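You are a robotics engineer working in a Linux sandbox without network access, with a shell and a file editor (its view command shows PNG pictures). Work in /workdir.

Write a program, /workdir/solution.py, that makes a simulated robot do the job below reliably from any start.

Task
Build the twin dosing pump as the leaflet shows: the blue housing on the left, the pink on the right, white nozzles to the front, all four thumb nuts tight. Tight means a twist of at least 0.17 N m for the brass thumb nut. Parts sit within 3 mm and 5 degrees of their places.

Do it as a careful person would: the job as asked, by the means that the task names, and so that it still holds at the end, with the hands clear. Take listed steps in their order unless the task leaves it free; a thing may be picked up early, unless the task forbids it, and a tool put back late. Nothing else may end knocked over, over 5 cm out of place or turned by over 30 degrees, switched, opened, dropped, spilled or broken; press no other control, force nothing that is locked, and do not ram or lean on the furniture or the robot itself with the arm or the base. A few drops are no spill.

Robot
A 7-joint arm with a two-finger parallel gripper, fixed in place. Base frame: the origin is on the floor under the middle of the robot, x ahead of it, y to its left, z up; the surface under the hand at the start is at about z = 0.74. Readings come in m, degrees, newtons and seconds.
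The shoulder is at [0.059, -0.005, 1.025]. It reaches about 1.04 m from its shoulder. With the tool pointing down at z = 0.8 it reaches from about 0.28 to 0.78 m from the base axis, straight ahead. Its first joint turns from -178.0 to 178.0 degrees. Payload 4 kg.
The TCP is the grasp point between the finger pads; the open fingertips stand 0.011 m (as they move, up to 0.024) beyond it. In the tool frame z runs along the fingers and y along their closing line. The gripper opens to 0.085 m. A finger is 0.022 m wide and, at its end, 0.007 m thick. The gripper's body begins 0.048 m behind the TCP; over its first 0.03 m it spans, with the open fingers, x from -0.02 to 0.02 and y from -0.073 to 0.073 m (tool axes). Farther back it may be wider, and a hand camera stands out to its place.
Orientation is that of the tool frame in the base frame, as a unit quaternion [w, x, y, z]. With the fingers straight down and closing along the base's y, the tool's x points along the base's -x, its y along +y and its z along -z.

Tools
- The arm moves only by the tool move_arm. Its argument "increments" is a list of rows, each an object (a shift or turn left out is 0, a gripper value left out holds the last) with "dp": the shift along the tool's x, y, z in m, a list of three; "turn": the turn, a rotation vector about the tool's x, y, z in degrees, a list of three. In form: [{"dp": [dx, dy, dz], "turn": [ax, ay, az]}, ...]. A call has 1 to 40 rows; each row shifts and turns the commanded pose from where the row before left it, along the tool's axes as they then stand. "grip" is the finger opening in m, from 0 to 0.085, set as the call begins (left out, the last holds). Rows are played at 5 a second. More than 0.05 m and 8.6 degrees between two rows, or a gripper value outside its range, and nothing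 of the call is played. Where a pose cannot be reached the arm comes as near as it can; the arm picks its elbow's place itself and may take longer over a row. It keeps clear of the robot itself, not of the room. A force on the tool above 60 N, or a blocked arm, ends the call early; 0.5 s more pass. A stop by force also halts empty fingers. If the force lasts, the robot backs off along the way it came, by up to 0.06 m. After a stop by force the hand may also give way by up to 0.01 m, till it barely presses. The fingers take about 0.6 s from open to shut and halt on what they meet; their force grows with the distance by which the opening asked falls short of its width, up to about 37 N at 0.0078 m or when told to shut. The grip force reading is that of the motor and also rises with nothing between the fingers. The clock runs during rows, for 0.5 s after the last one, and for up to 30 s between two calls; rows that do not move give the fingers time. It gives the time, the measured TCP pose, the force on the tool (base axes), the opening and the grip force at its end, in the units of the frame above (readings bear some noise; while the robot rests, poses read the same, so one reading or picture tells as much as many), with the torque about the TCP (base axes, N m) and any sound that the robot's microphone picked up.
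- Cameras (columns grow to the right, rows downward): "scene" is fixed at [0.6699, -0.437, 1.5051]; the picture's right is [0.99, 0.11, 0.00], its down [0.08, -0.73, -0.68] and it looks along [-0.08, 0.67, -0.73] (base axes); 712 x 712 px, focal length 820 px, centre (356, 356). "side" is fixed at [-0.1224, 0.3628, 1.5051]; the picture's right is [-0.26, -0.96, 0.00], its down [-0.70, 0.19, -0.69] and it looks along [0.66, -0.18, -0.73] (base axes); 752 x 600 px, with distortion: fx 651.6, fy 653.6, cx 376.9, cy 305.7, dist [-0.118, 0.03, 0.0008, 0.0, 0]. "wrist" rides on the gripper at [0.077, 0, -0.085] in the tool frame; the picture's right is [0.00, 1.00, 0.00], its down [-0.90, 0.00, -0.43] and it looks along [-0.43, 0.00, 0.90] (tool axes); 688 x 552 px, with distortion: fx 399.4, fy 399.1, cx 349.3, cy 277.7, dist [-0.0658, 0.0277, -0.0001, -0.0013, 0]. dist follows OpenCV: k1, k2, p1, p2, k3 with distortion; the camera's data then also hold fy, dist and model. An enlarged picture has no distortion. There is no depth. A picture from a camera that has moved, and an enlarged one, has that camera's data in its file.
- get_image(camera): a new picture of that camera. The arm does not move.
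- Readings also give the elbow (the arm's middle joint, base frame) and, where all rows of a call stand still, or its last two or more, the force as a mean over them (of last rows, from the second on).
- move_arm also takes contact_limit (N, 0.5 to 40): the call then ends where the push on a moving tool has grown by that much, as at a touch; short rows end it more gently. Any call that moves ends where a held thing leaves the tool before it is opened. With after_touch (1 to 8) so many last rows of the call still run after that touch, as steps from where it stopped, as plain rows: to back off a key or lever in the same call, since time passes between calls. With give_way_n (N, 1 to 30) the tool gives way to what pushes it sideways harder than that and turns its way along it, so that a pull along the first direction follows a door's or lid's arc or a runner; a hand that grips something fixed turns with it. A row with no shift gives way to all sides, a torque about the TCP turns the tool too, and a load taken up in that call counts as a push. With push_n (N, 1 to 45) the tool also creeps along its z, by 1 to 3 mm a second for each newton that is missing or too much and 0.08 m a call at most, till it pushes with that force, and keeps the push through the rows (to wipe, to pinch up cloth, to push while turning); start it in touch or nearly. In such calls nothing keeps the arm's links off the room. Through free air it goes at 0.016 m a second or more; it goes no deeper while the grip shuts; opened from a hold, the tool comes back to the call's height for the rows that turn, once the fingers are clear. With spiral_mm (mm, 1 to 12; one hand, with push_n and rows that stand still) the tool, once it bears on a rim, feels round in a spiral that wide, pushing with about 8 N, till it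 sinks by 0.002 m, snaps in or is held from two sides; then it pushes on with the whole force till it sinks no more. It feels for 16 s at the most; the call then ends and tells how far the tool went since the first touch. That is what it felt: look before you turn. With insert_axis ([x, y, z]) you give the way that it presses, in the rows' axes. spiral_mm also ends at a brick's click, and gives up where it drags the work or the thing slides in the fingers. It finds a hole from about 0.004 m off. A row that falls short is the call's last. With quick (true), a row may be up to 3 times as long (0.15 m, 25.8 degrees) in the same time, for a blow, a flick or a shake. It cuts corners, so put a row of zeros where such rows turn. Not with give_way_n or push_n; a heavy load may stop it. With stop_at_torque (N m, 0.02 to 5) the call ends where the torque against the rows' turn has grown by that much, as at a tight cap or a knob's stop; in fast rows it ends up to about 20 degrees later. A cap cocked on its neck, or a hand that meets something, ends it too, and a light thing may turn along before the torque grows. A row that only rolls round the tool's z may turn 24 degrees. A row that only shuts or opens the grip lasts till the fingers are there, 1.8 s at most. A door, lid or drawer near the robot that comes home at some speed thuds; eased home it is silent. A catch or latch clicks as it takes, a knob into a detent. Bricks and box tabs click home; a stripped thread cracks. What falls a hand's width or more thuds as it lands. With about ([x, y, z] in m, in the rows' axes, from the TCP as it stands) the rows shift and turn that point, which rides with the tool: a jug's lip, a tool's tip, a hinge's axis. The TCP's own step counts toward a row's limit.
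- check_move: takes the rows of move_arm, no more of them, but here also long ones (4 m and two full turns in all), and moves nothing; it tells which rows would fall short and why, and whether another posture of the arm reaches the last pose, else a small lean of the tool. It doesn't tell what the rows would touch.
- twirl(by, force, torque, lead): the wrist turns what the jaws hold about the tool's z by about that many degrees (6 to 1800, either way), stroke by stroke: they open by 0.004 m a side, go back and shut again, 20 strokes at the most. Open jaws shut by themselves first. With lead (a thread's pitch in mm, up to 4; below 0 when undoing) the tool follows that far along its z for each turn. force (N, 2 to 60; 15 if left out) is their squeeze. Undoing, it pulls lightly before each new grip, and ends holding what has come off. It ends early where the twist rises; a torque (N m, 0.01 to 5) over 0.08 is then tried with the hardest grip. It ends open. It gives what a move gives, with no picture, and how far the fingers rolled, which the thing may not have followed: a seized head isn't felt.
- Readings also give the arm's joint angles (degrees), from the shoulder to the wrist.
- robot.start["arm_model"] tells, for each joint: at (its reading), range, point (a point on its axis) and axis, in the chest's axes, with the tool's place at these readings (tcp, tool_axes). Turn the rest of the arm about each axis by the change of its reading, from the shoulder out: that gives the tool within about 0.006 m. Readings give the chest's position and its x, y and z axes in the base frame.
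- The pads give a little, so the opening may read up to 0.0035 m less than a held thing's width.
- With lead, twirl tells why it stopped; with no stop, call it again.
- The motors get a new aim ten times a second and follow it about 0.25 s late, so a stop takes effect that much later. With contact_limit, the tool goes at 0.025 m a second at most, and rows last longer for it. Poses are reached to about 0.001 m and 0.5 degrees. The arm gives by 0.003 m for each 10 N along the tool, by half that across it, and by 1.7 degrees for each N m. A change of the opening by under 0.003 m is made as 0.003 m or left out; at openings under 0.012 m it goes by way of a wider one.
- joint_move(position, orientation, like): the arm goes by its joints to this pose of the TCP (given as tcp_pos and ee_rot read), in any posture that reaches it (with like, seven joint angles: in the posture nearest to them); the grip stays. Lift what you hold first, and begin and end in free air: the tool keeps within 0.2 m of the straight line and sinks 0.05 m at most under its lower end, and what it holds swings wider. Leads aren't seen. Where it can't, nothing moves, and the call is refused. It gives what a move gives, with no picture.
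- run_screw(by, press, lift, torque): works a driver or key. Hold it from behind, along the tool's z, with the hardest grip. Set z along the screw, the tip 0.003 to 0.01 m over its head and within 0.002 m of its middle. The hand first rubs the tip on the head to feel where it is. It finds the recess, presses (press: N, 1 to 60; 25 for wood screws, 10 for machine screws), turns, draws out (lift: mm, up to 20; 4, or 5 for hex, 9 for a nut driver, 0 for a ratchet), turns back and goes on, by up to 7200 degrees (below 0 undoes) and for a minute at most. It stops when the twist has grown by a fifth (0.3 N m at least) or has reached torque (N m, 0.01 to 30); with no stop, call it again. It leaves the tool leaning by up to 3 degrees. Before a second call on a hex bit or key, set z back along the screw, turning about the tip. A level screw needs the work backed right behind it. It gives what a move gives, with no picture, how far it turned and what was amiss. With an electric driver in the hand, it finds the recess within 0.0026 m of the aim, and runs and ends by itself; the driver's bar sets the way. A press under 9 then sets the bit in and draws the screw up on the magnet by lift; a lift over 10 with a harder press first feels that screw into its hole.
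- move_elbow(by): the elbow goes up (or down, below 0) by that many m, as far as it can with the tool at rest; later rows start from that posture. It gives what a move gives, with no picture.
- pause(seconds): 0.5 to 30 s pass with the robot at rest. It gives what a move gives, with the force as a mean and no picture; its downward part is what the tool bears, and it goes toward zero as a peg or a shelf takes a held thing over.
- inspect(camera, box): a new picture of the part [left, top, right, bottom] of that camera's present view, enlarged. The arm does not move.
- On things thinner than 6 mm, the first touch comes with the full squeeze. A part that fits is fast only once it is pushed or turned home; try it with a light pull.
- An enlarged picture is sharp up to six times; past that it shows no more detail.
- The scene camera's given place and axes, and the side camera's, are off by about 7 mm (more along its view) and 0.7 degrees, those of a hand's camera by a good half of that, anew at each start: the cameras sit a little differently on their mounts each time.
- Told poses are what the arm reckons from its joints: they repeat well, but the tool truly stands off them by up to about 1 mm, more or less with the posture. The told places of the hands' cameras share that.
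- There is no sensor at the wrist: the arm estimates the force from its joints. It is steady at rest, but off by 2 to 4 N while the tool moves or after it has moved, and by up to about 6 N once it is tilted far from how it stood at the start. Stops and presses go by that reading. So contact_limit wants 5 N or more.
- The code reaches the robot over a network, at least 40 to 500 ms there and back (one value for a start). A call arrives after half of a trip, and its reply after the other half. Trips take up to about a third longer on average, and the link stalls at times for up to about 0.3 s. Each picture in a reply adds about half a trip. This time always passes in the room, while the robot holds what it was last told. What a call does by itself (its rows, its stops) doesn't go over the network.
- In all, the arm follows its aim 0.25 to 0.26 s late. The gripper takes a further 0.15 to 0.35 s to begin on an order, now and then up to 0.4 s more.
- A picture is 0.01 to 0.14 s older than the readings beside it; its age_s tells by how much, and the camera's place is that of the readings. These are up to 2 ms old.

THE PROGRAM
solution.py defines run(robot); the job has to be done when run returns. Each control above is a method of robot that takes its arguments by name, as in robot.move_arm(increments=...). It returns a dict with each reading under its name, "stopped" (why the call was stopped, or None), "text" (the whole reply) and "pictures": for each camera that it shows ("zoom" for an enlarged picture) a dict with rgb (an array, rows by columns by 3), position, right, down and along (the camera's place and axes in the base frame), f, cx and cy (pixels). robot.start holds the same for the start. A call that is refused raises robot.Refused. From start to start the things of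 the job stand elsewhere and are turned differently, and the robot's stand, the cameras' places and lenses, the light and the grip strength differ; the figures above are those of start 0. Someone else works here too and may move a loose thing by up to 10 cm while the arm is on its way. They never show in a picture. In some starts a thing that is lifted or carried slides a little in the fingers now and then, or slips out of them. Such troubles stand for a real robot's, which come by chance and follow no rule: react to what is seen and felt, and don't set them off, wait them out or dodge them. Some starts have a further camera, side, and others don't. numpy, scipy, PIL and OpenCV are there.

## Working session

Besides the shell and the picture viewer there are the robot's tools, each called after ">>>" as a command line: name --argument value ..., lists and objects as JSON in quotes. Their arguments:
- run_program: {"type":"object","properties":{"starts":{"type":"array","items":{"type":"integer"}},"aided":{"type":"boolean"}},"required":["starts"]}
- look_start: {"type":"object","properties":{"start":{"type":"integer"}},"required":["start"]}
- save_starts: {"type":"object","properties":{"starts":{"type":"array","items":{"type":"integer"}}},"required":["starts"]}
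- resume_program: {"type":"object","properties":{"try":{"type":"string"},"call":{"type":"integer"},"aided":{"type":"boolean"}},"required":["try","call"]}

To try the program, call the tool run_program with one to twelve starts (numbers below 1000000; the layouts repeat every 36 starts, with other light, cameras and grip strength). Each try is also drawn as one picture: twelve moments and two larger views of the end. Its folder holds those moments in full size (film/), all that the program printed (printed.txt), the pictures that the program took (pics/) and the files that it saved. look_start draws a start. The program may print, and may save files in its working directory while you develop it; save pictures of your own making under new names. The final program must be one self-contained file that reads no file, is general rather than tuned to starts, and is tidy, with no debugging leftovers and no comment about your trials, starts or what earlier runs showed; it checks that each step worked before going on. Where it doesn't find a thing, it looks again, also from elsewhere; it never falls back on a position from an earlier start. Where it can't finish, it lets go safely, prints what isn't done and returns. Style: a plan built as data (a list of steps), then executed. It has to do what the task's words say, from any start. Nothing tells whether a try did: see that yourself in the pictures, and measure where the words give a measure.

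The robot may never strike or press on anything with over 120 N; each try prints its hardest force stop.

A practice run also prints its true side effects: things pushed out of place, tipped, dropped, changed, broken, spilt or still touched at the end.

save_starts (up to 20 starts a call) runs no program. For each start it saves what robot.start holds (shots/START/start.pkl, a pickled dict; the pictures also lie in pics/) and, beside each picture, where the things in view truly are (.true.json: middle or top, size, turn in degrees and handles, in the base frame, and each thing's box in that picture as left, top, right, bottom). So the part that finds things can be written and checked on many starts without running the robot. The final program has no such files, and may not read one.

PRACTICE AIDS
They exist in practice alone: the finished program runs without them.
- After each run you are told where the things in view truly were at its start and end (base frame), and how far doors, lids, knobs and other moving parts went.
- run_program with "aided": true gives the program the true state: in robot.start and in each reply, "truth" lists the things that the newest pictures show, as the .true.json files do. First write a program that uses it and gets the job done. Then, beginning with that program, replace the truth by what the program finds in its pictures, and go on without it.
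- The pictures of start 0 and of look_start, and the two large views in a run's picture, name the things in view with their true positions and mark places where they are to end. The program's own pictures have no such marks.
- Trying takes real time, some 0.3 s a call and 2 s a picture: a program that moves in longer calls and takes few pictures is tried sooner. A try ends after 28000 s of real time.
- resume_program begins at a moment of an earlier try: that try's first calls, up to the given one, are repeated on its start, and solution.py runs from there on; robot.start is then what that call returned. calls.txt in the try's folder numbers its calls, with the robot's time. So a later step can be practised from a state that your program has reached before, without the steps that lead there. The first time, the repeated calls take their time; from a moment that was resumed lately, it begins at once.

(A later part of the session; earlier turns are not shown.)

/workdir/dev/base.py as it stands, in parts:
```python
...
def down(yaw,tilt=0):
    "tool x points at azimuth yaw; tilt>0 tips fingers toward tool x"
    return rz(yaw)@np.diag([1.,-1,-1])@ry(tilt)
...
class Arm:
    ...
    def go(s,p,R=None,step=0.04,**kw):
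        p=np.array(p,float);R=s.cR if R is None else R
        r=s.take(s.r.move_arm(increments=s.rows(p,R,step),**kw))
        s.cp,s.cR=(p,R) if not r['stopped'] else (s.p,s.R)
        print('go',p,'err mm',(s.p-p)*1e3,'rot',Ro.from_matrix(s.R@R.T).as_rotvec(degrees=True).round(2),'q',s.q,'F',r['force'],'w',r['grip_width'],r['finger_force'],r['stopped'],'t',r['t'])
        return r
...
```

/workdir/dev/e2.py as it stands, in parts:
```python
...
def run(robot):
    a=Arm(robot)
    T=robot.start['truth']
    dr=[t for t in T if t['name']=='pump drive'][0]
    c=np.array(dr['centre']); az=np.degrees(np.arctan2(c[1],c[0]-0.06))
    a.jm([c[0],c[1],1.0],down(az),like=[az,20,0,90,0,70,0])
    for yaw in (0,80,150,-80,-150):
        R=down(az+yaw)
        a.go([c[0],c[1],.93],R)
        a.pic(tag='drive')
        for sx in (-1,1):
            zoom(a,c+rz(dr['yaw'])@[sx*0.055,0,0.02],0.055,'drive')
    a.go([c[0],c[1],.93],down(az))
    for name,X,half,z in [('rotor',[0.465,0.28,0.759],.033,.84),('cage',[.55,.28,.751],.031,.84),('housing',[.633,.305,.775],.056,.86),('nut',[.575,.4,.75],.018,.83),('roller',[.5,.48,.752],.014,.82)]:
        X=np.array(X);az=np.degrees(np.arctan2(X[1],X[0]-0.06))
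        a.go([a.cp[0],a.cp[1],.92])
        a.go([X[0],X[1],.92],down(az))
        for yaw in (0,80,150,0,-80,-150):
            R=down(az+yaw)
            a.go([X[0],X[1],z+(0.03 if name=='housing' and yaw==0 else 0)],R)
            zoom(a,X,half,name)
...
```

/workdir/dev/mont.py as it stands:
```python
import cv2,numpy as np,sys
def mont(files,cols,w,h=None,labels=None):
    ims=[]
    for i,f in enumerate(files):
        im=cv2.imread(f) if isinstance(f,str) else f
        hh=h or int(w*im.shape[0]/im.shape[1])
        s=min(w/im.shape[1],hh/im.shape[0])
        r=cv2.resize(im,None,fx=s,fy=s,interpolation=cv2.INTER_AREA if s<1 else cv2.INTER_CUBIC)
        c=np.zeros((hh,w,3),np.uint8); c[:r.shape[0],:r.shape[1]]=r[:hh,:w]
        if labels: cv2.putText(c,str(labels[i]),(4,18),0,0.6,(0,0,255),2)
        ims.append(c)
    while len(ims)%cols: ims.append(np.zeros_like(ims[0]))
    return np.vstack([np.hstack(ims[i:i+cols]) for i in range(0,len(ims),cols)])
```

```bash
cd /workdir; cut -c1-200 runs/007_start1/printed.txt | head -42
```

```text
jm [0.473 0.079 1.   ] err mm [-0.5  0.3  0.2] rot [0.21 0.25 0.08] q [ 9.4 17.9 -1.6 93.7  0.4 68.6 -0.2] None t 8.2
go [0.473 0.079 0.93 ] err mm [-0.5  0.  -0.2] rot [-0.02  0.23 -0.05] q [  9.5  22.3  -1.6 101.5   0.8  56.4  -0.6] F [0.9, -0.6, -0.4] w 0.0853 0.0 None t 9.4
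go [0.473 0.079 0.93 ] err mm [ 0.3 -0.3  0.4] rot [ 0.24 -0.08  0.31] q [ -4.4  23.8 -20.6 101.    9.6  56.8  71.2] F [0.8, 1.2, -0.8] w 0.0853 0.1 None t 15.0
go [0.473 0.079 0.93 ] err mm [ 0.1 -0.4 -0.1] rot [ 0.23 -0.04  0.28] q [-15.1  26.9 -36.6 100.7  18.3  58.4 133. ] F [-0.5, 0.3, -0.3] w 0.0853 0.1 None t 19.9
go [0.473 0.079 0.93 ] err mm [-1.4  1.1  0.1] rot [  0.03  -0.16 -34.73] q [ -25.5   82.  -120.1  100.6   75.3  117.5  175.3] F [0.5, 0.0, 0.0] w 0.0853 0.0 None t 25.9
go [0.473 0.079 0.93 ] err mm [-1.4  0.8 -0.4] rot [  0.04  -0.11 -34.76] q [-33.3  63.5 -98.4 100.4  62.5  92.8 116.3] F [-0.5, 0.0, -0.7] w 0.0853 0.1 None t 30.7
go [0.473 0.079 0.93 ] err mm [-3.4  1.9 -1. ] rot [   0.46   -0.5  -114.06] q [ -25.5   82.  -120.   101.3   75.4  117.4  175.3] F [0.1, 0.3, -0.2] w 0.0853 0.0 None t 36.1
go [0.473 0.079 0.92 ] err mm [-3.2  1.9 -1.1] rot [   0.47   -0.64 -114.22] q [ -25.7   82.9 -119.1  102.2   76.2  116.6  175.1] F [-0.8, 1.0, 0.5] w 0.0853 0.1 None t 37.1
go [0.465 0.28  0.92 ] err mm [   5.6 -199.8   -0.5] rot [   0.5    -0.62 -137.98] q [ -25.4   83.4 -119.9  102.1   76.5  117.5  175.1] F [-0.7, 0.5, 0.2] w 0.0853 0.0 None t 38.1
go [0.465 0.28  0.84 ] err mm [   5.9 -199.3   -1.1] rot [   0.5    -0.62 -137.98] q [ -26.9   91.2 -113.4  107.8   84.3  112.7  175. ] F [-0.1, 0.5, 0.5] w 0.0853 0.0 None t 39.6
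go [0.465 0.28  0.84 ] err mm [   5.9 -199.5   -0.7] rot [ -0.75  -0.06 143.  ] q [ -25.3   94.4 -117.4  107.9   86.2  117.5  175.3] F [-1.5, 0.0, 0.9] w 0.0853 0.1 None t 41.5
go [0.465 0.28  0.84 ] err mm [   4.5 -199.4   -0.8] rot [-0.6  -0.39 73.57] q [ -25.3   94.3 -117.3  108.2   86.   117.4  175.5] F [-0.9, 0.4, -0.1] w 0.0853 0.0 None t 43.5
go [0.465 0.28  0.84 ] err mm [   4.5 -199.3   -1.1] rot [-0.7  -0.22 73.32] q [-32.4  68.5 -88.5 107.9  70.4  82.4  34. ] F [-0.7, -0.4, -0.2] w 0.0853 0.1 None t 49.1
go [0.465 0.28  0.84 ] err mm [   4.6 -199.2   -1. ] rot [-0.78 -0.6  73.25] q [-31.6  58.2 -77.1 108.3  63.   69.7 -40.5] F [0.2, -0.5, -0.6] w 0.0853 0.0 None t 53.2
go [0.465 0.28  0.84 ] err mm [   4.5 -199.    -1.1] rot [-0.73 -0.46 73.5 ] q [ -28.1   49.1  -64.8  108.2   53.5   59.2 -102.2] F [-1.4, 0.5, -0.2] w 0.0853 0.1 None t 56.8
go [0.465 0.28  0.92 ] err mm [   4.3 -198.5   -0.2] rot [-0.4  -0.38 73.59] q [-34.2  54.4 -87.  102.1  55.9  80.4 -30.9] F [-1.1, -0.1, -0.8] w 0.0853 0.0 None t 60.5
go [0.465 0.28  0.92 ] err mm [   4.5 -198.7   -0.2] rot [-0.52 -0.33 73.44] q [-34.2  54.3 -87.  102.1  55.9  80.4 -31. ] F [-0.9, 0.1, -0.8] w 0.0853 0.0 None t 61.6
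go [0.55 0.28 0.92] err mm [ -56.7 -117.2   -0.6] rot [-0.41 -0.36 73.58] q [-20.   64.9 -94.4  93.3  65.2  92.5  28.4] F [-1.0, 0.7, -1.1] w 0.0853 0.0 None t 64.2
go [0.55 0.28 0.84] err mm [ -55.8 -117.1   -1.5] rot [-0.41 -0.36 73.33] q [-19.7  71.6 -88.7  98.9  72.5  86.   24.7] F [-0.9, -0.2, 0.0] w 0.0853 0.1 None t 65.7
go [0.55 0.28 0.84] err mm [ -55.8 -117.4   -0.3] rot [-0.65 -0.29 73.58] q [-19.   77.9 -96.4  98.9  77.7  94.5 102.4] F [0.0, 1.0, -1.0] w 0.0853 0.0 None t 69.4
go [0.55 0.28 0.84] err mm [ -56.  -117.7   -0.7] rot [-0.62 -0.49 73.74] q [ -18.3   82.1 -101.4   99.1   81.1  100.   171.2] F [-1.1, 0.5, -0.7] w 0.0853 0.1 None t 73.0
go [0.55 0.28 0.84] err mm [ -55.9 -118.1   -1.1] rot [-0.68 -0.31 73.17] q [-19.5  71.4 -88.6  98.8  72.5  86.2  24.5] F [0.7, 0.6, -0.8] w 0.0853 0.1 None t 78.7
go [0.55 0.28 0.84] err mm [ -55.4 -117.8   -0.6] rot [-0.59 -0.4  73.32] q [-19.1  63.4 -78.9  98.8  65.4  76.2 -51.1] F [0.6, 0.5, -1.3] w 0.0853 0.1 None t 82.5
go [0.55 0.28 0.84] err mm [ -55.8 -117.3   -0.4] rot [-0.85 -0.49 73.59] q [ -16.4   54.9  -67.2   99.1   56.6   66.2 -115. ] F [0.3, 0.1, -1.1] w 0.0853 0.1 None t 86.1
go [0.55 0.28 0.92] err mm [ -57.  -117.7   -0.8] rot [-0.28 -0.68 73.74] q [-20.5  59.1 -87.2  93.5  59.8  85.5 -42.6] F [-0.8, 0.8, -1.0] w 0.0853 0.2 None t 89.9
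go [0.55 0.28 0.92] err mm [ -57.  -117.6   -0.5] rot [-0.4  -0.63 73.49] q [-20.5  59.  -87.1  93.5  59.8  85.5 -42.8] F [-0.7, 0.6, -0.9] w 0.0853 0.1 None t 90.9
go [0.633 0.305 0.92 ] err mm [-140.4  -55.3   -1.3] rot [-0.63 -0.54 73.58] q [ -6.9  67.2 -93.8  85.8  68.2  95.2  20.8] F [0.1, 0.9, -0.1] w 0.0853 0.0 None t 93.7
go [0.633 0.305 0.89 ] err mm [-140.2  -55.1   -1.5] rot [-0.63 -0.54 73.42] q [ -7.   69.9 -92.5  88.2  70.7  93.1  19.4] F [-0.3, 0.2, -0.2] w 0.0853 0.0 None t 94.7
go [0.633 0.305 0.86 ] err mm [-139.7  -55.7   -0.6] rot [-0.61 -0.62 73.92] q [ -6.5  78.2 -98.7  90.3  78.9  98.5  96.5] F [0.0, -0.9, 0.2] w 0.0853 0.0 None t 98.6
go [0.633 0.305 0.86 ] err mm [-139.7  -55.5   -0.7] rot [-0.38 -0.73 73.42] q [  -6.3   79.9 -100.8   90.4   80.4  100.4  165.7] F [0.5, 0.3, -0.3] w 0.0853 0.0 None t 102.1
go [0.633 0.305 0.89 ] err mm [-140.1  -55.3   -0.4] rot [-0.92 -0.36 73.42] q [ -7.   66.1 -87.6  88.   66.9  88.9  21.3] F [-1.4, -0.1, 0.2] w 0.0853 0.1 None t 107.7
go [0.633 0.305 0.86 ] err mm [-139.6  -55.5    0.2] rot [-0.65 -0.5  73.54] q [ -5.9  59.9 -73.6  90.2  59.7  75.9 -54.5] F [0.4, 0.6, 1.1] w 0.0853 0.0 None t 111.7
go [0.633 0.305 0.86 ] err mm [-139.8  -55.9   -0.3] rot [-0.54 -0.3  73.56] q [  -2.6   52.5  -61.3   90.1   49.6   67.5 -117.7] F [-0.1, -0.4, 0.6] w 0.0853 0.1 None t 115.2
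go [0.633 0.305 0.92 ] err mm [-140.3  -56.4   -0.2] rot [-0.47 -0.47 73.68] q [ -6.9  57.  -79.4  85.7  56.7  83.5 -47.1] F [0.0, 0.3, 0.4] w 0.0853 0.0 None t 119.0
go [0.633 0.305 0.92 ] err mm [-140.5  -55.9   -0.4] rot [-0.47 -0.47 73.57] q [ -6.8  57.  -79.4  85.7  56.7  83.4 -47.3] F [-0.4, 0.6, 0.5] w 0.0853 0.0 None t 120.1
go [0.575 0.4   0.92 ] err mm [-190.3 -179.7   -1.5] rot [-0.42 -0.66 73.77] q [-12.2  63.  -99.  106.7  62.4  90.3  14.9] F [-0.2, 0.1, 0.0] w 0.0853 0.0 None t 123.2
go [0.575 0.4   0.83 ] err mm [-189.5 -179.9   -1.4] rot [-0.5  -0.43 73.67] q [-10.7  70.8 -90.7 113.   72.6  83.5  10.1] F [0.4, 0.1, -0.7] w 0.0853 0.1 None t 124.7
go [0.575 0.4   0.83 ] err mm [-188.3 -179.9   -1.2] rot [-0.25 -0.42 73.64] q [ -9.9  78.7 -98.6 112.9  76.7  93.5  87.3] F [-0.8, 1.3, 0.5] w 0.0853 0.0 None t 128.7
go [0.575 0.4   0.83 ] err mm [-188.3 -180.3   -1.6] rot [-0.58 -0.53 73.65] q [  -9.2   81.3 -101.3  113.1   78.2   97.1  156.1] F [-0.9, 0.3, 0.6] w 0.0853 0.0 None t 132.2
go [0.575 0.4   0.83 ] err mm [-188.6 -180.3   -1.6] rot [-0.7  -0.24 73.35] q [-10.7  66.8 -86.5 112.8  70.2  78.7  11.8] F [0.9, 0.7, 0.5] w 0.0853 0.1 None t 137.8
go [0.575 0.4   0.83 ] err mm [-189.2 -180.2   -1.4] rot [-0.61 -0.56 73.49] q [ -9.6  56.5 -75.4 113.2  63.1  65.8 -62. ] F [-0.3, 0.4, -0.6] w 0.0853 0.1 None t 141.7
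go [0.575 0.4   0.83 ] err mm [-188.6 -179.6   -0.9] rot [-0.68 -0.31 73.63] q [  -5.1   46.8  -62.1  113.    53.2   54.7 -123.2] F [-0.5, 1.4, -0.8] w 0.0853 0.0 None t 145.3
```

```bash
cd /workdir
python3 - <<'E'
s=open('dev/base.py').read()
s=s.replace("s.cp,s.cR=(p,R) if not r['stopped'] else (s.p,s.R)","s.cp,s.cR=(p,R) if not r['stopped'] else (s.p,s.R)\n        assert r['stopped'] or (np.linalg.norm(s.p-p)<.01 and Ro.from_matrix(s.R@R.T).magnitude()<.05),r['text']")
open('dev/base.py','w').write(s)
s=open('dev/e2.py').read()
s=s.replace("for yaw in (0,80,150,-80,-150):","for yaw in (0,80,150,20,-80,-150):")
s=s.replace("    a.go([c[0],c[1],.93],down(az))","    a.go([c[0],c[1],.93],down(az-40))")
open('dev/e2.py','w').write(s)
E
cat dev/base.py dev/e2.py > solution.py
```

```text
(no output)
```

>>> run_program --starts '[1]'

```text
start 1: the program crashed; ended at 0 s after 0 calls; force stops 0; side effects: none; picture: runs/008_start1/film.png
truly, at the start (base frame, m): pump drive middle [0.473, 0.079, 0.796], turned -178.0 degrees; rotor middle [0.465, 0.28, 0.759], turned -90.0 degrees; roller middle [0.665, 0.457, 0.752], turned -58.0 degrees; roller middle [0.405, 0.499, 0.748], turned 7.0 degrees; roller middle [0.5, 0.48, 0.752], turned 83.0 degrees; roller middle [0.406, 0.426, 0.748], turned -116.0 degrees; roller cage middle [0.55, 0.28, 0.751], turned -90.0 degrees; blue pump housing middle [0.633, 0.305, 0.775], turned -90.0 degrees; rotor middle [0.465, -0.117, 0.759], turned -89.0 degrees; roller middle [0.354, -0.216, 0.748], turned 102.0 degrees; roller middle [0.352, -0.296, 0.748], turned 151.0 degrees; roller middle [0.389, -0.289, 0.748], turned 29.0 degrees; roller middle [0.679, -0.296, 0.752], turned 60.0 degrees;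 roller cage middle [0.55, -0.115, 0.751], turned -89.0 degrees; pink pump housing middle [0.634, -0.138, 0.775], turned -89.0 degrees; brass thumb nut middle [0.575, 0.4, 0.75], turned -90.0 degrees
truly, at the end (base frame, m): pump drive middle [0.473, 0.079, 0.796], turned -178.0 degrees; rotor middle [0.465, 0.28, 0.759], turned -90.0 degrees; roller middle [0.665, 0.457, 0.752], turned -58.0 degrees; roller middle [0.405, 0.499, 0.748], turned 7.0 degrees; roller middle [0.5, 0.48, 0.752], turned 83.0 degrees; roller middle [0.406, 0.426, 0.748], turned -116.0 degrees; roller cage middle [0.55, 0.28, 0.751], turned -90.0 degrees; blue pump housing middle [0.633, 0.305, 0.775], turned -90.0 degrees; rotor middle [0.465, -0.117, 0.759], turned -89.0 degrees; roller middle [0.354, -0.216, 0.748], turned 102.0 degrees; roller middle [0.352, -0.296, 0.748], turned 151.0 degrees; roller middle [0.389, -0.289, 0.748], turned 29.0 degrees; roller middle [0.679, -0.296, 0.752], turned 60.0 degrees; roller cage middle [0.55, -0.115, 0.751], turned -89.0 degrees; pink pump housing middle [0.634, -0.138, 0.775], turned -89.0 degrees; brass thumb nut middle [0.575, 0.4, 0.75], turned -90.0 degrees
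Traceback (most recent call last):
  File "solution.py", line 59, in run
    T=robot.start['truth']
      ~~~~~~~~~~~^^^^^^^^^
KeyError: 'truth'
```

>>> run_program --starts '[1]' --aided true

```text
start 1: the program ran to its end; ended at 269 s after 203 calls; force stops 0; side effects: none; picture: runs/009_start1/film.png
truly, at the start (base frame, m): pump drive middle [0.473, 0.079, 0.796], turned -178.0 degrees; rotor middle [0.465, 0.28, 0.759], turned -90.0 degrees; roller middle [0.665, 0.457, 0.752], turned -58.0 degrees; roller middle [0.405, 0.499, 0.748], turned 7.0 degrees; roller middle [0.5, 0.48, 0.752], turned 83.0 degrees; roller middle [0.406, 0.426, 0.748], turned -116.0 degrees; roller cage middle [0.55, 0.28, 0.751], turned -90.0 degrees; blue pump housing middle [0.633, 0.305, 0.775], turned -90.0 degrees; rotor middle [0.465, -0.117, 0.759], turned -89.0 degrees; roller middle [0.354, -0.216, 0.748], turned 102.0 degrees; roller middle [0.352, -0.296, 0.748], turned 151.0 degrees; roller middle [0.389, -0.289, 0.748], turned 29.0 degrees; roller middle [0.679, -0.296, 0.752], turned 60.0 degrees; roller cage middle [0.55, -0.115, 0.751], turned -89.0 degrees; pink pump housing middle [0.634, -0.138, 0.775], turned -89.0 degrees; brass thumb nut middle [0.575, 0.4, 0.75], turned -90.0 degrees
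truly, at the end (base frame, m): pump drive middle [0.473, 0.079, 0.796], turned -178.0 degrees; rotor middle [0.465, 0.28, 0.759], turned -90.0 degrees; roller middle [0.665, 0.457, 0.752], turned -58.0 degrees; roller middle [0.405, 0.499, 0.748], turned 7.0 degrees; roller middle [0.5, 0.48, 0.752], turned 83.0 degrees; roller middle [0.406, 0.426, 0.748], turned -116.0 degrees; roller cage middle [0.55, 0.28, 0.751], turned -90.0 degrees; blue pump housing middle [0.633, 0.305, 0.775], turned -90.0 degrees; rotor middle [0.465, -0.117, 0.759], turned -89.0 degrees; roller middle [0.354, -0.216, 0.748], turned 102.0 degrees; roller middle [0.352, -0.296, 0.748], turned 151.0 degrees; roller middle [0.389, -0.289, 0.748], turned 29.0 degrees; roller middle [0.679, -0.296, 0.752], turned 60.0 degrees; roller cage middle [0.55, -0.115, 0.751], turned -89.0 degrees; pink pump housing middle [0.634, -0.138, 0.775], turned -89.0 degrees; brass thumb nut middle [0.575, 0.4, 0.75], turned -90.0 degrees
59, -0.0339, 1.3721]
joints allow a turn about the tool's z of: [260.0, -230.0]
chest position: [-0.0002, -0.0, 1.0247]
chest axes: [[1.0, 0.0, 0.0], [0.0, 1.0, 0.0], [0.0, 0.0, 1.0]]
stopped in row 12: the force on the tool changed by as much as was asked; the commanded pose now lies on the row's line, as far along as the tool got
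go [ 0.3703 -0.0803  0.7607] err mm [ 0.2 -0.2  0. ] rot [ 0.11 -0.   -0.  ] q [ -6.9  34.3  10.8 130.5 -21.6  17.   36.6] F [-0.8, 1.6, 0.0] w 0.05 0.5 None t 256.0
go [ 0.3703 -0.0803  0.7607] err mm [ 0.2 -0.2  0. ] rot [ 0.11 -0.   -0.  ] q [ -6.9  34.3  10.8 130.5 -21.6  17.   36.6] F [-0.7, 1.7, -0.2] w 0.05 0.0 None t 257.1
go [ 0.37 -0.08  0.79] err mm [0.4 0.4 0.2] rot [ 0.23 -0.11  0.11] q [ -3.9  29.4  14.5 129.8 -19.1  22.7  34.3] F [-0.3, 0.1, 0.3] w 0.05 0.1 None t 258.7
go [ 0.37 -0.08  0.79] err mm [ 0.3  0.4 -0.1] rot [0.23 0.   0.  ] q [ -3.8  29.5  14.6 129.7 -19.   22.8  34.2] F [-0.5, -0.1, 0.5] w 0.0848 0.1 None t 260.4
go [ 0.37 -0.08  0.79] err mm [ 0.3  0.4 -0.1] rot [0.23 0.   0.11] q [ -3.8  29.5  14.6 129.7 -19.   22.8  34.2] F [-0.5, 0.2, 0.5] w 0.0848 0.2 None t 261.5
go [ 0.37 -0.08  0.74] err mm [-0.3  0.1 10.8] rot [0. 0. 0.] q [ -7.8  35.9   9.3 130.9 -22.   14.6  36.6] F [0.6, 1.7, 1.7] w 0.0853 0.2 stopped in row 16: the force on the tool changed by as much as was asked; the commanded pose now lies on the row's line, as far along as the tool got t 265.6
t: 265.6
tcp_pos: [0.3697, -0.0799, 0.7508]
ee_rot: [0.0, 1.0, 0.0, 0.0]
force: [0.6, 1.7, 1.7]
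wrist_torque: [-0.25, 0.29, 0.08]
grip_width: 0.0853
finger_force: 0.2
joint angles: [-7.8, 35.9, 9.3, 130.9, -22.0, 14.6, 36.6]
elbow: [0.3048, -0.039, 1.365]
joints allow a turn about the tool's z of: [270.0, -230.0]
chest position: [-0.0002, -0.0, 1.0247]
chest axes: [[1.0, 0.0, 0.0], [0.0, 1.0, 0.0], [0.0, 0.0, 1.0]]
stopped in row 16: the force on the tool changed by as much as was asked; the commanded pose now lies on the row's line, as far along as the tool got
go [ 0.3697 -0.0799  0.7508] err mm [0.1 0.  0. ] rot [ 0.    0.   -0.11] q [ -7.8  35.9   9.3 130.9 -22.   14.6  36.6] F [0.2, 1.4, 1.2] w 0.0853 0.3 None t 266.6
go [ 0.3697 -0.0799  0.7508] err mm [0.1 0.  0. ] rot [ 0.    0.   -0.11] q [ -7.8  35.9   9.3 130.9 -22.   14.6  36.6] F [0.2, 1.4, 1.2] w 0.0853 0.4 None t 267.7
go [ 0.37 -0.08  0.79] err mm [ 0.6  0.4 -0.2] rot [ 0.11 -0.11  0.  ] q [ -3.9  29.4  14.3 129.8 -18.8  22.5  33.9] F [-0.4, 0.2, -1.1] w 0.0848 0.1 None t 269.2
```

```bash
cd /workdir; grep -E '^go' runs/009_start1/printed.txt | tail -56 | cut -c1-175 | sed 's/q \[[^]]*\]//' | awk 'NR<=26 || /stopped/'; cd dev;  python3 -c "
from mont import *
from base import *
L=pickle.load(open('../runs/009_start1/log.pkl','rb'))
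ims=[]
for t in ('rotor','cage','housing','nut','roller'):
    z=[l['pic']['rgb'][:,:,::-1] for l in L if l['tag']==t and l['box'] is not None]
    ims+=[z[0],z[1],z[2],z[5]]
cv2.imwrite('m1.png',mont(ims,4,440,352))
"
```

```text
go [0.5  0.48 0.92] err mm [-0.7 -0.5  0.3] rot [0.14 0.08 0.69]  F [-0.1, 1.1, 0.0] w 0.0853 0.0 None t 192.4
go [ 0.42 -0.    0.92] err mm [ 3.6 -1.3  1. ] rot [ 0.23 -0.34  0.92]  F [-0.9, 1.0, 0.0] w 0.0 29.9 None t 195.8
go [ 0.37 -0.08  0.92] err mm [ 4.6 -2.   0.9] rot [ 0.11 -0.34  0.8 ]  F [-0.4, 0.6, 0.0] w 0.0 30.1 None t 197.2
go [ 0.37 -0.08  0.79] err mm [ 4.9 -1.8  1. ] rot [-0.11  0.    0.69]  F [-0.9, 0.7, 0.7] w 0.0 29.0 None t 199.1
go [ 0.37 -0.08  0.79] err mm [ 4.9 -1.7  1. ] rot [-0.11  0.    0.69]  F [-0.9, 0.5, 0.6] w 0.0 29.5 None t 200.1
go [ 0.3703 -0.08    0.79  ] err mm [ 4.6 -1.7  1. ] rot [-0.11  0.    0.69]  F [-0.8, 0.6, 0.7] w 0.0 29.6 None t 201.1
go [ 0.3706 -0.08    0.79  ] err mm [ 4.3 -1.7  1. ] rot [-0.11  0.    0.69]  F [-1.0, 0.6, 0.7] w 0.0 29.9 None t 202.2
go [ 0.3709 -0.08    0.79  ] err mm [ 4.9 -1.2  0.9] rot [-0.11  0.    0.69]  F [-0.4, 0.4, 0.7] w 0.0 29.9 None t 203.2
go [ 0.3712 -0.08    0.79  ] err mm [ 5.1 -2.   1.1] rot [-0.11  0.    0.69]  F [0.5, 0.5, 0.5] w 0.0 29.7 None t 204.2
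go [ 0.3715 -0.08    0.79  ] err mm [ 4.7 -2.   1.1] rot [-0.11  0.    0.69]  F [0.4, 0.4, 0.6] w 0.0 29.8 None t 205.2
go [ 0.3712 -0.08    0.79  ] err mm [ 5.  -2.   1.1] rot [-0.11  0.    0.69]  F [0.3, 0.8, 0.4] w 0.0 29.3 None t 206.4
go [ 0.3709 -0.08    0.79  ] err mm [ 5.3 -2.   1.1] rot [-0.11  0.    0.69]  F [0.4, 0.5, 0.5] w 0.0 29.8 None t 207.4
go [ 0.3706 -0.08    0.79  ] err mm [ 5.6 -2.   1.1] rot [-0.11  0.    0.69]  F [0.1, 0.5, 0.4] w 0.0 30.1 None t 208.6
go [ 0.3703 -0.08    0.79  ] err mm [ 4.2 -1.9  0.8] rot [-0.11  0.    0.69]  F [0.9, 1.6, 1.0] w 0.0 29.7 None t 209.7
go [ 0.37 -0.08  0.79] err mm [ 4.6 -2.   0.8] rot [-0.11  0.    0.69]  F [1.0, 1.6, 0.9] w 0.0 29.7 None t 210.7
go [ 0.37 -0.08  0.79] err mm [ 4.5 -2.   0.8] rot [-0.11  0.    0.69]  F [1.0, 1.5, 1.0] w 0.0 29.7 None t 211.7
go [ 0.37   -0.0797  0.79  ] err mm [ 4.5 -2.3  0.8] rot [-0.11  0.    0.69]  F [0.9, 1.6, 1.2] w 0.0 29.6 None t 212.8
go [ 0.37   -0.0794  0.79  ] err mm [ 4.6 -2.6  0.8] rot [-0.11  0.    0.69]  F [0.9, 1.7, 1.0] w 0.0 30.0 None t 213.9
go [ 0.37   -0.0791  0.79  ] err mm [ 4.8 -1.4  0.8] rot [-0.11  0.    0.69]  F [0.4, 0.4, 0.1] w 0.0 29.8 None t 214.9
go [ 0.37   -0.0788  0.79  ] err mm [ 4.9 -1.7  0.8] rot [-0.11  0.    0.69]  F [0.6, 0.4, 0.0] w 0.0 29.3 None t 216.0
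go [ 0.37   -0.0785  0.79  ] err mm [ 4.9 -2.   0.8] rot [-0.11  0.    0.69]  F [0.6, 0.5, 0.2] w 0.0 29.5 None t 217.1
go [ 0.37   -0.0788  0.79  ] err mm [ 4.9 -1.7  0.8] rot [-0.11  0.    0.69]  F [0.8, 0.6, 0.1] w 0.0 29.6 None t 218.2
go [ 0.37   -0.0791  0.79  ] err mm [ 4.9 -1.4  0.8] rot [-0.11  0.    0.69]  F [0.5, 0.5, -0.1] w 0.0 30.1 None t 219.2
go [ 0.37   -0.0794  0.79  ] err mm [ 4.9 -1.1  0.8] rot [-0.11  0.    0.69]  F [0.6, 0.3, 0.2] w 0.0 30.0 None t 220.2
go [ 0.37   -0.0797  0.79  ] err mm [ 4.8 -2.1  0.9] rot [-0.11  0.    0.69]  F [0.9, 0.9, 0.4] w 0.0 29.2 None t 221.2
go [ 0.37 -0.08  0.79] err mm [ 4.7 -1.8  0.9] rot [-0.11  0.    0.69]  F [0.8, 1.2, 0.3] w 0.0 29.7 None t 222.2
go [ 0.37 -0.08  0.74] err mm [ 4.7 -2.1 23.6] rot [-0.11  0.    0.69]  F [0.8, 0.9, 0.6] w 0.0 29.2 stopped in row 11: the force 
go [ 0.37 -0.08  0.74] err mm [ 0.2  0.4 24.1] rot [0. 0. 0.]  F [-0.5, 0.7, -0.2] w 0.014 0.0 stopped in row 11: the force on the
go [ 0.37 -0.08  0.74] err mm [-0.3  0.2 23.7] rot [ 0.   -0.11  0.  ]  F [-0.3, 0.2, 1.0] w 0.0248 0.0 stopped in row 11: the for
go [ 0.37 -0.08  0.74] err mm [ 0.3 -0.3 20.7] rot [0.11 0.11 0.  ]  F [-1.0, 2.0, 0.5] w 0.05 0.1 stopped in row 12: the force on
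go [ 0.37 -0.08  0.74] err mm [-0.3  0.1 10.8] rot [0. 0. 0.]  F [0.6, 1.7, 1.7] w 0.0853 0.2 stopped in row 16: the force on the 
```

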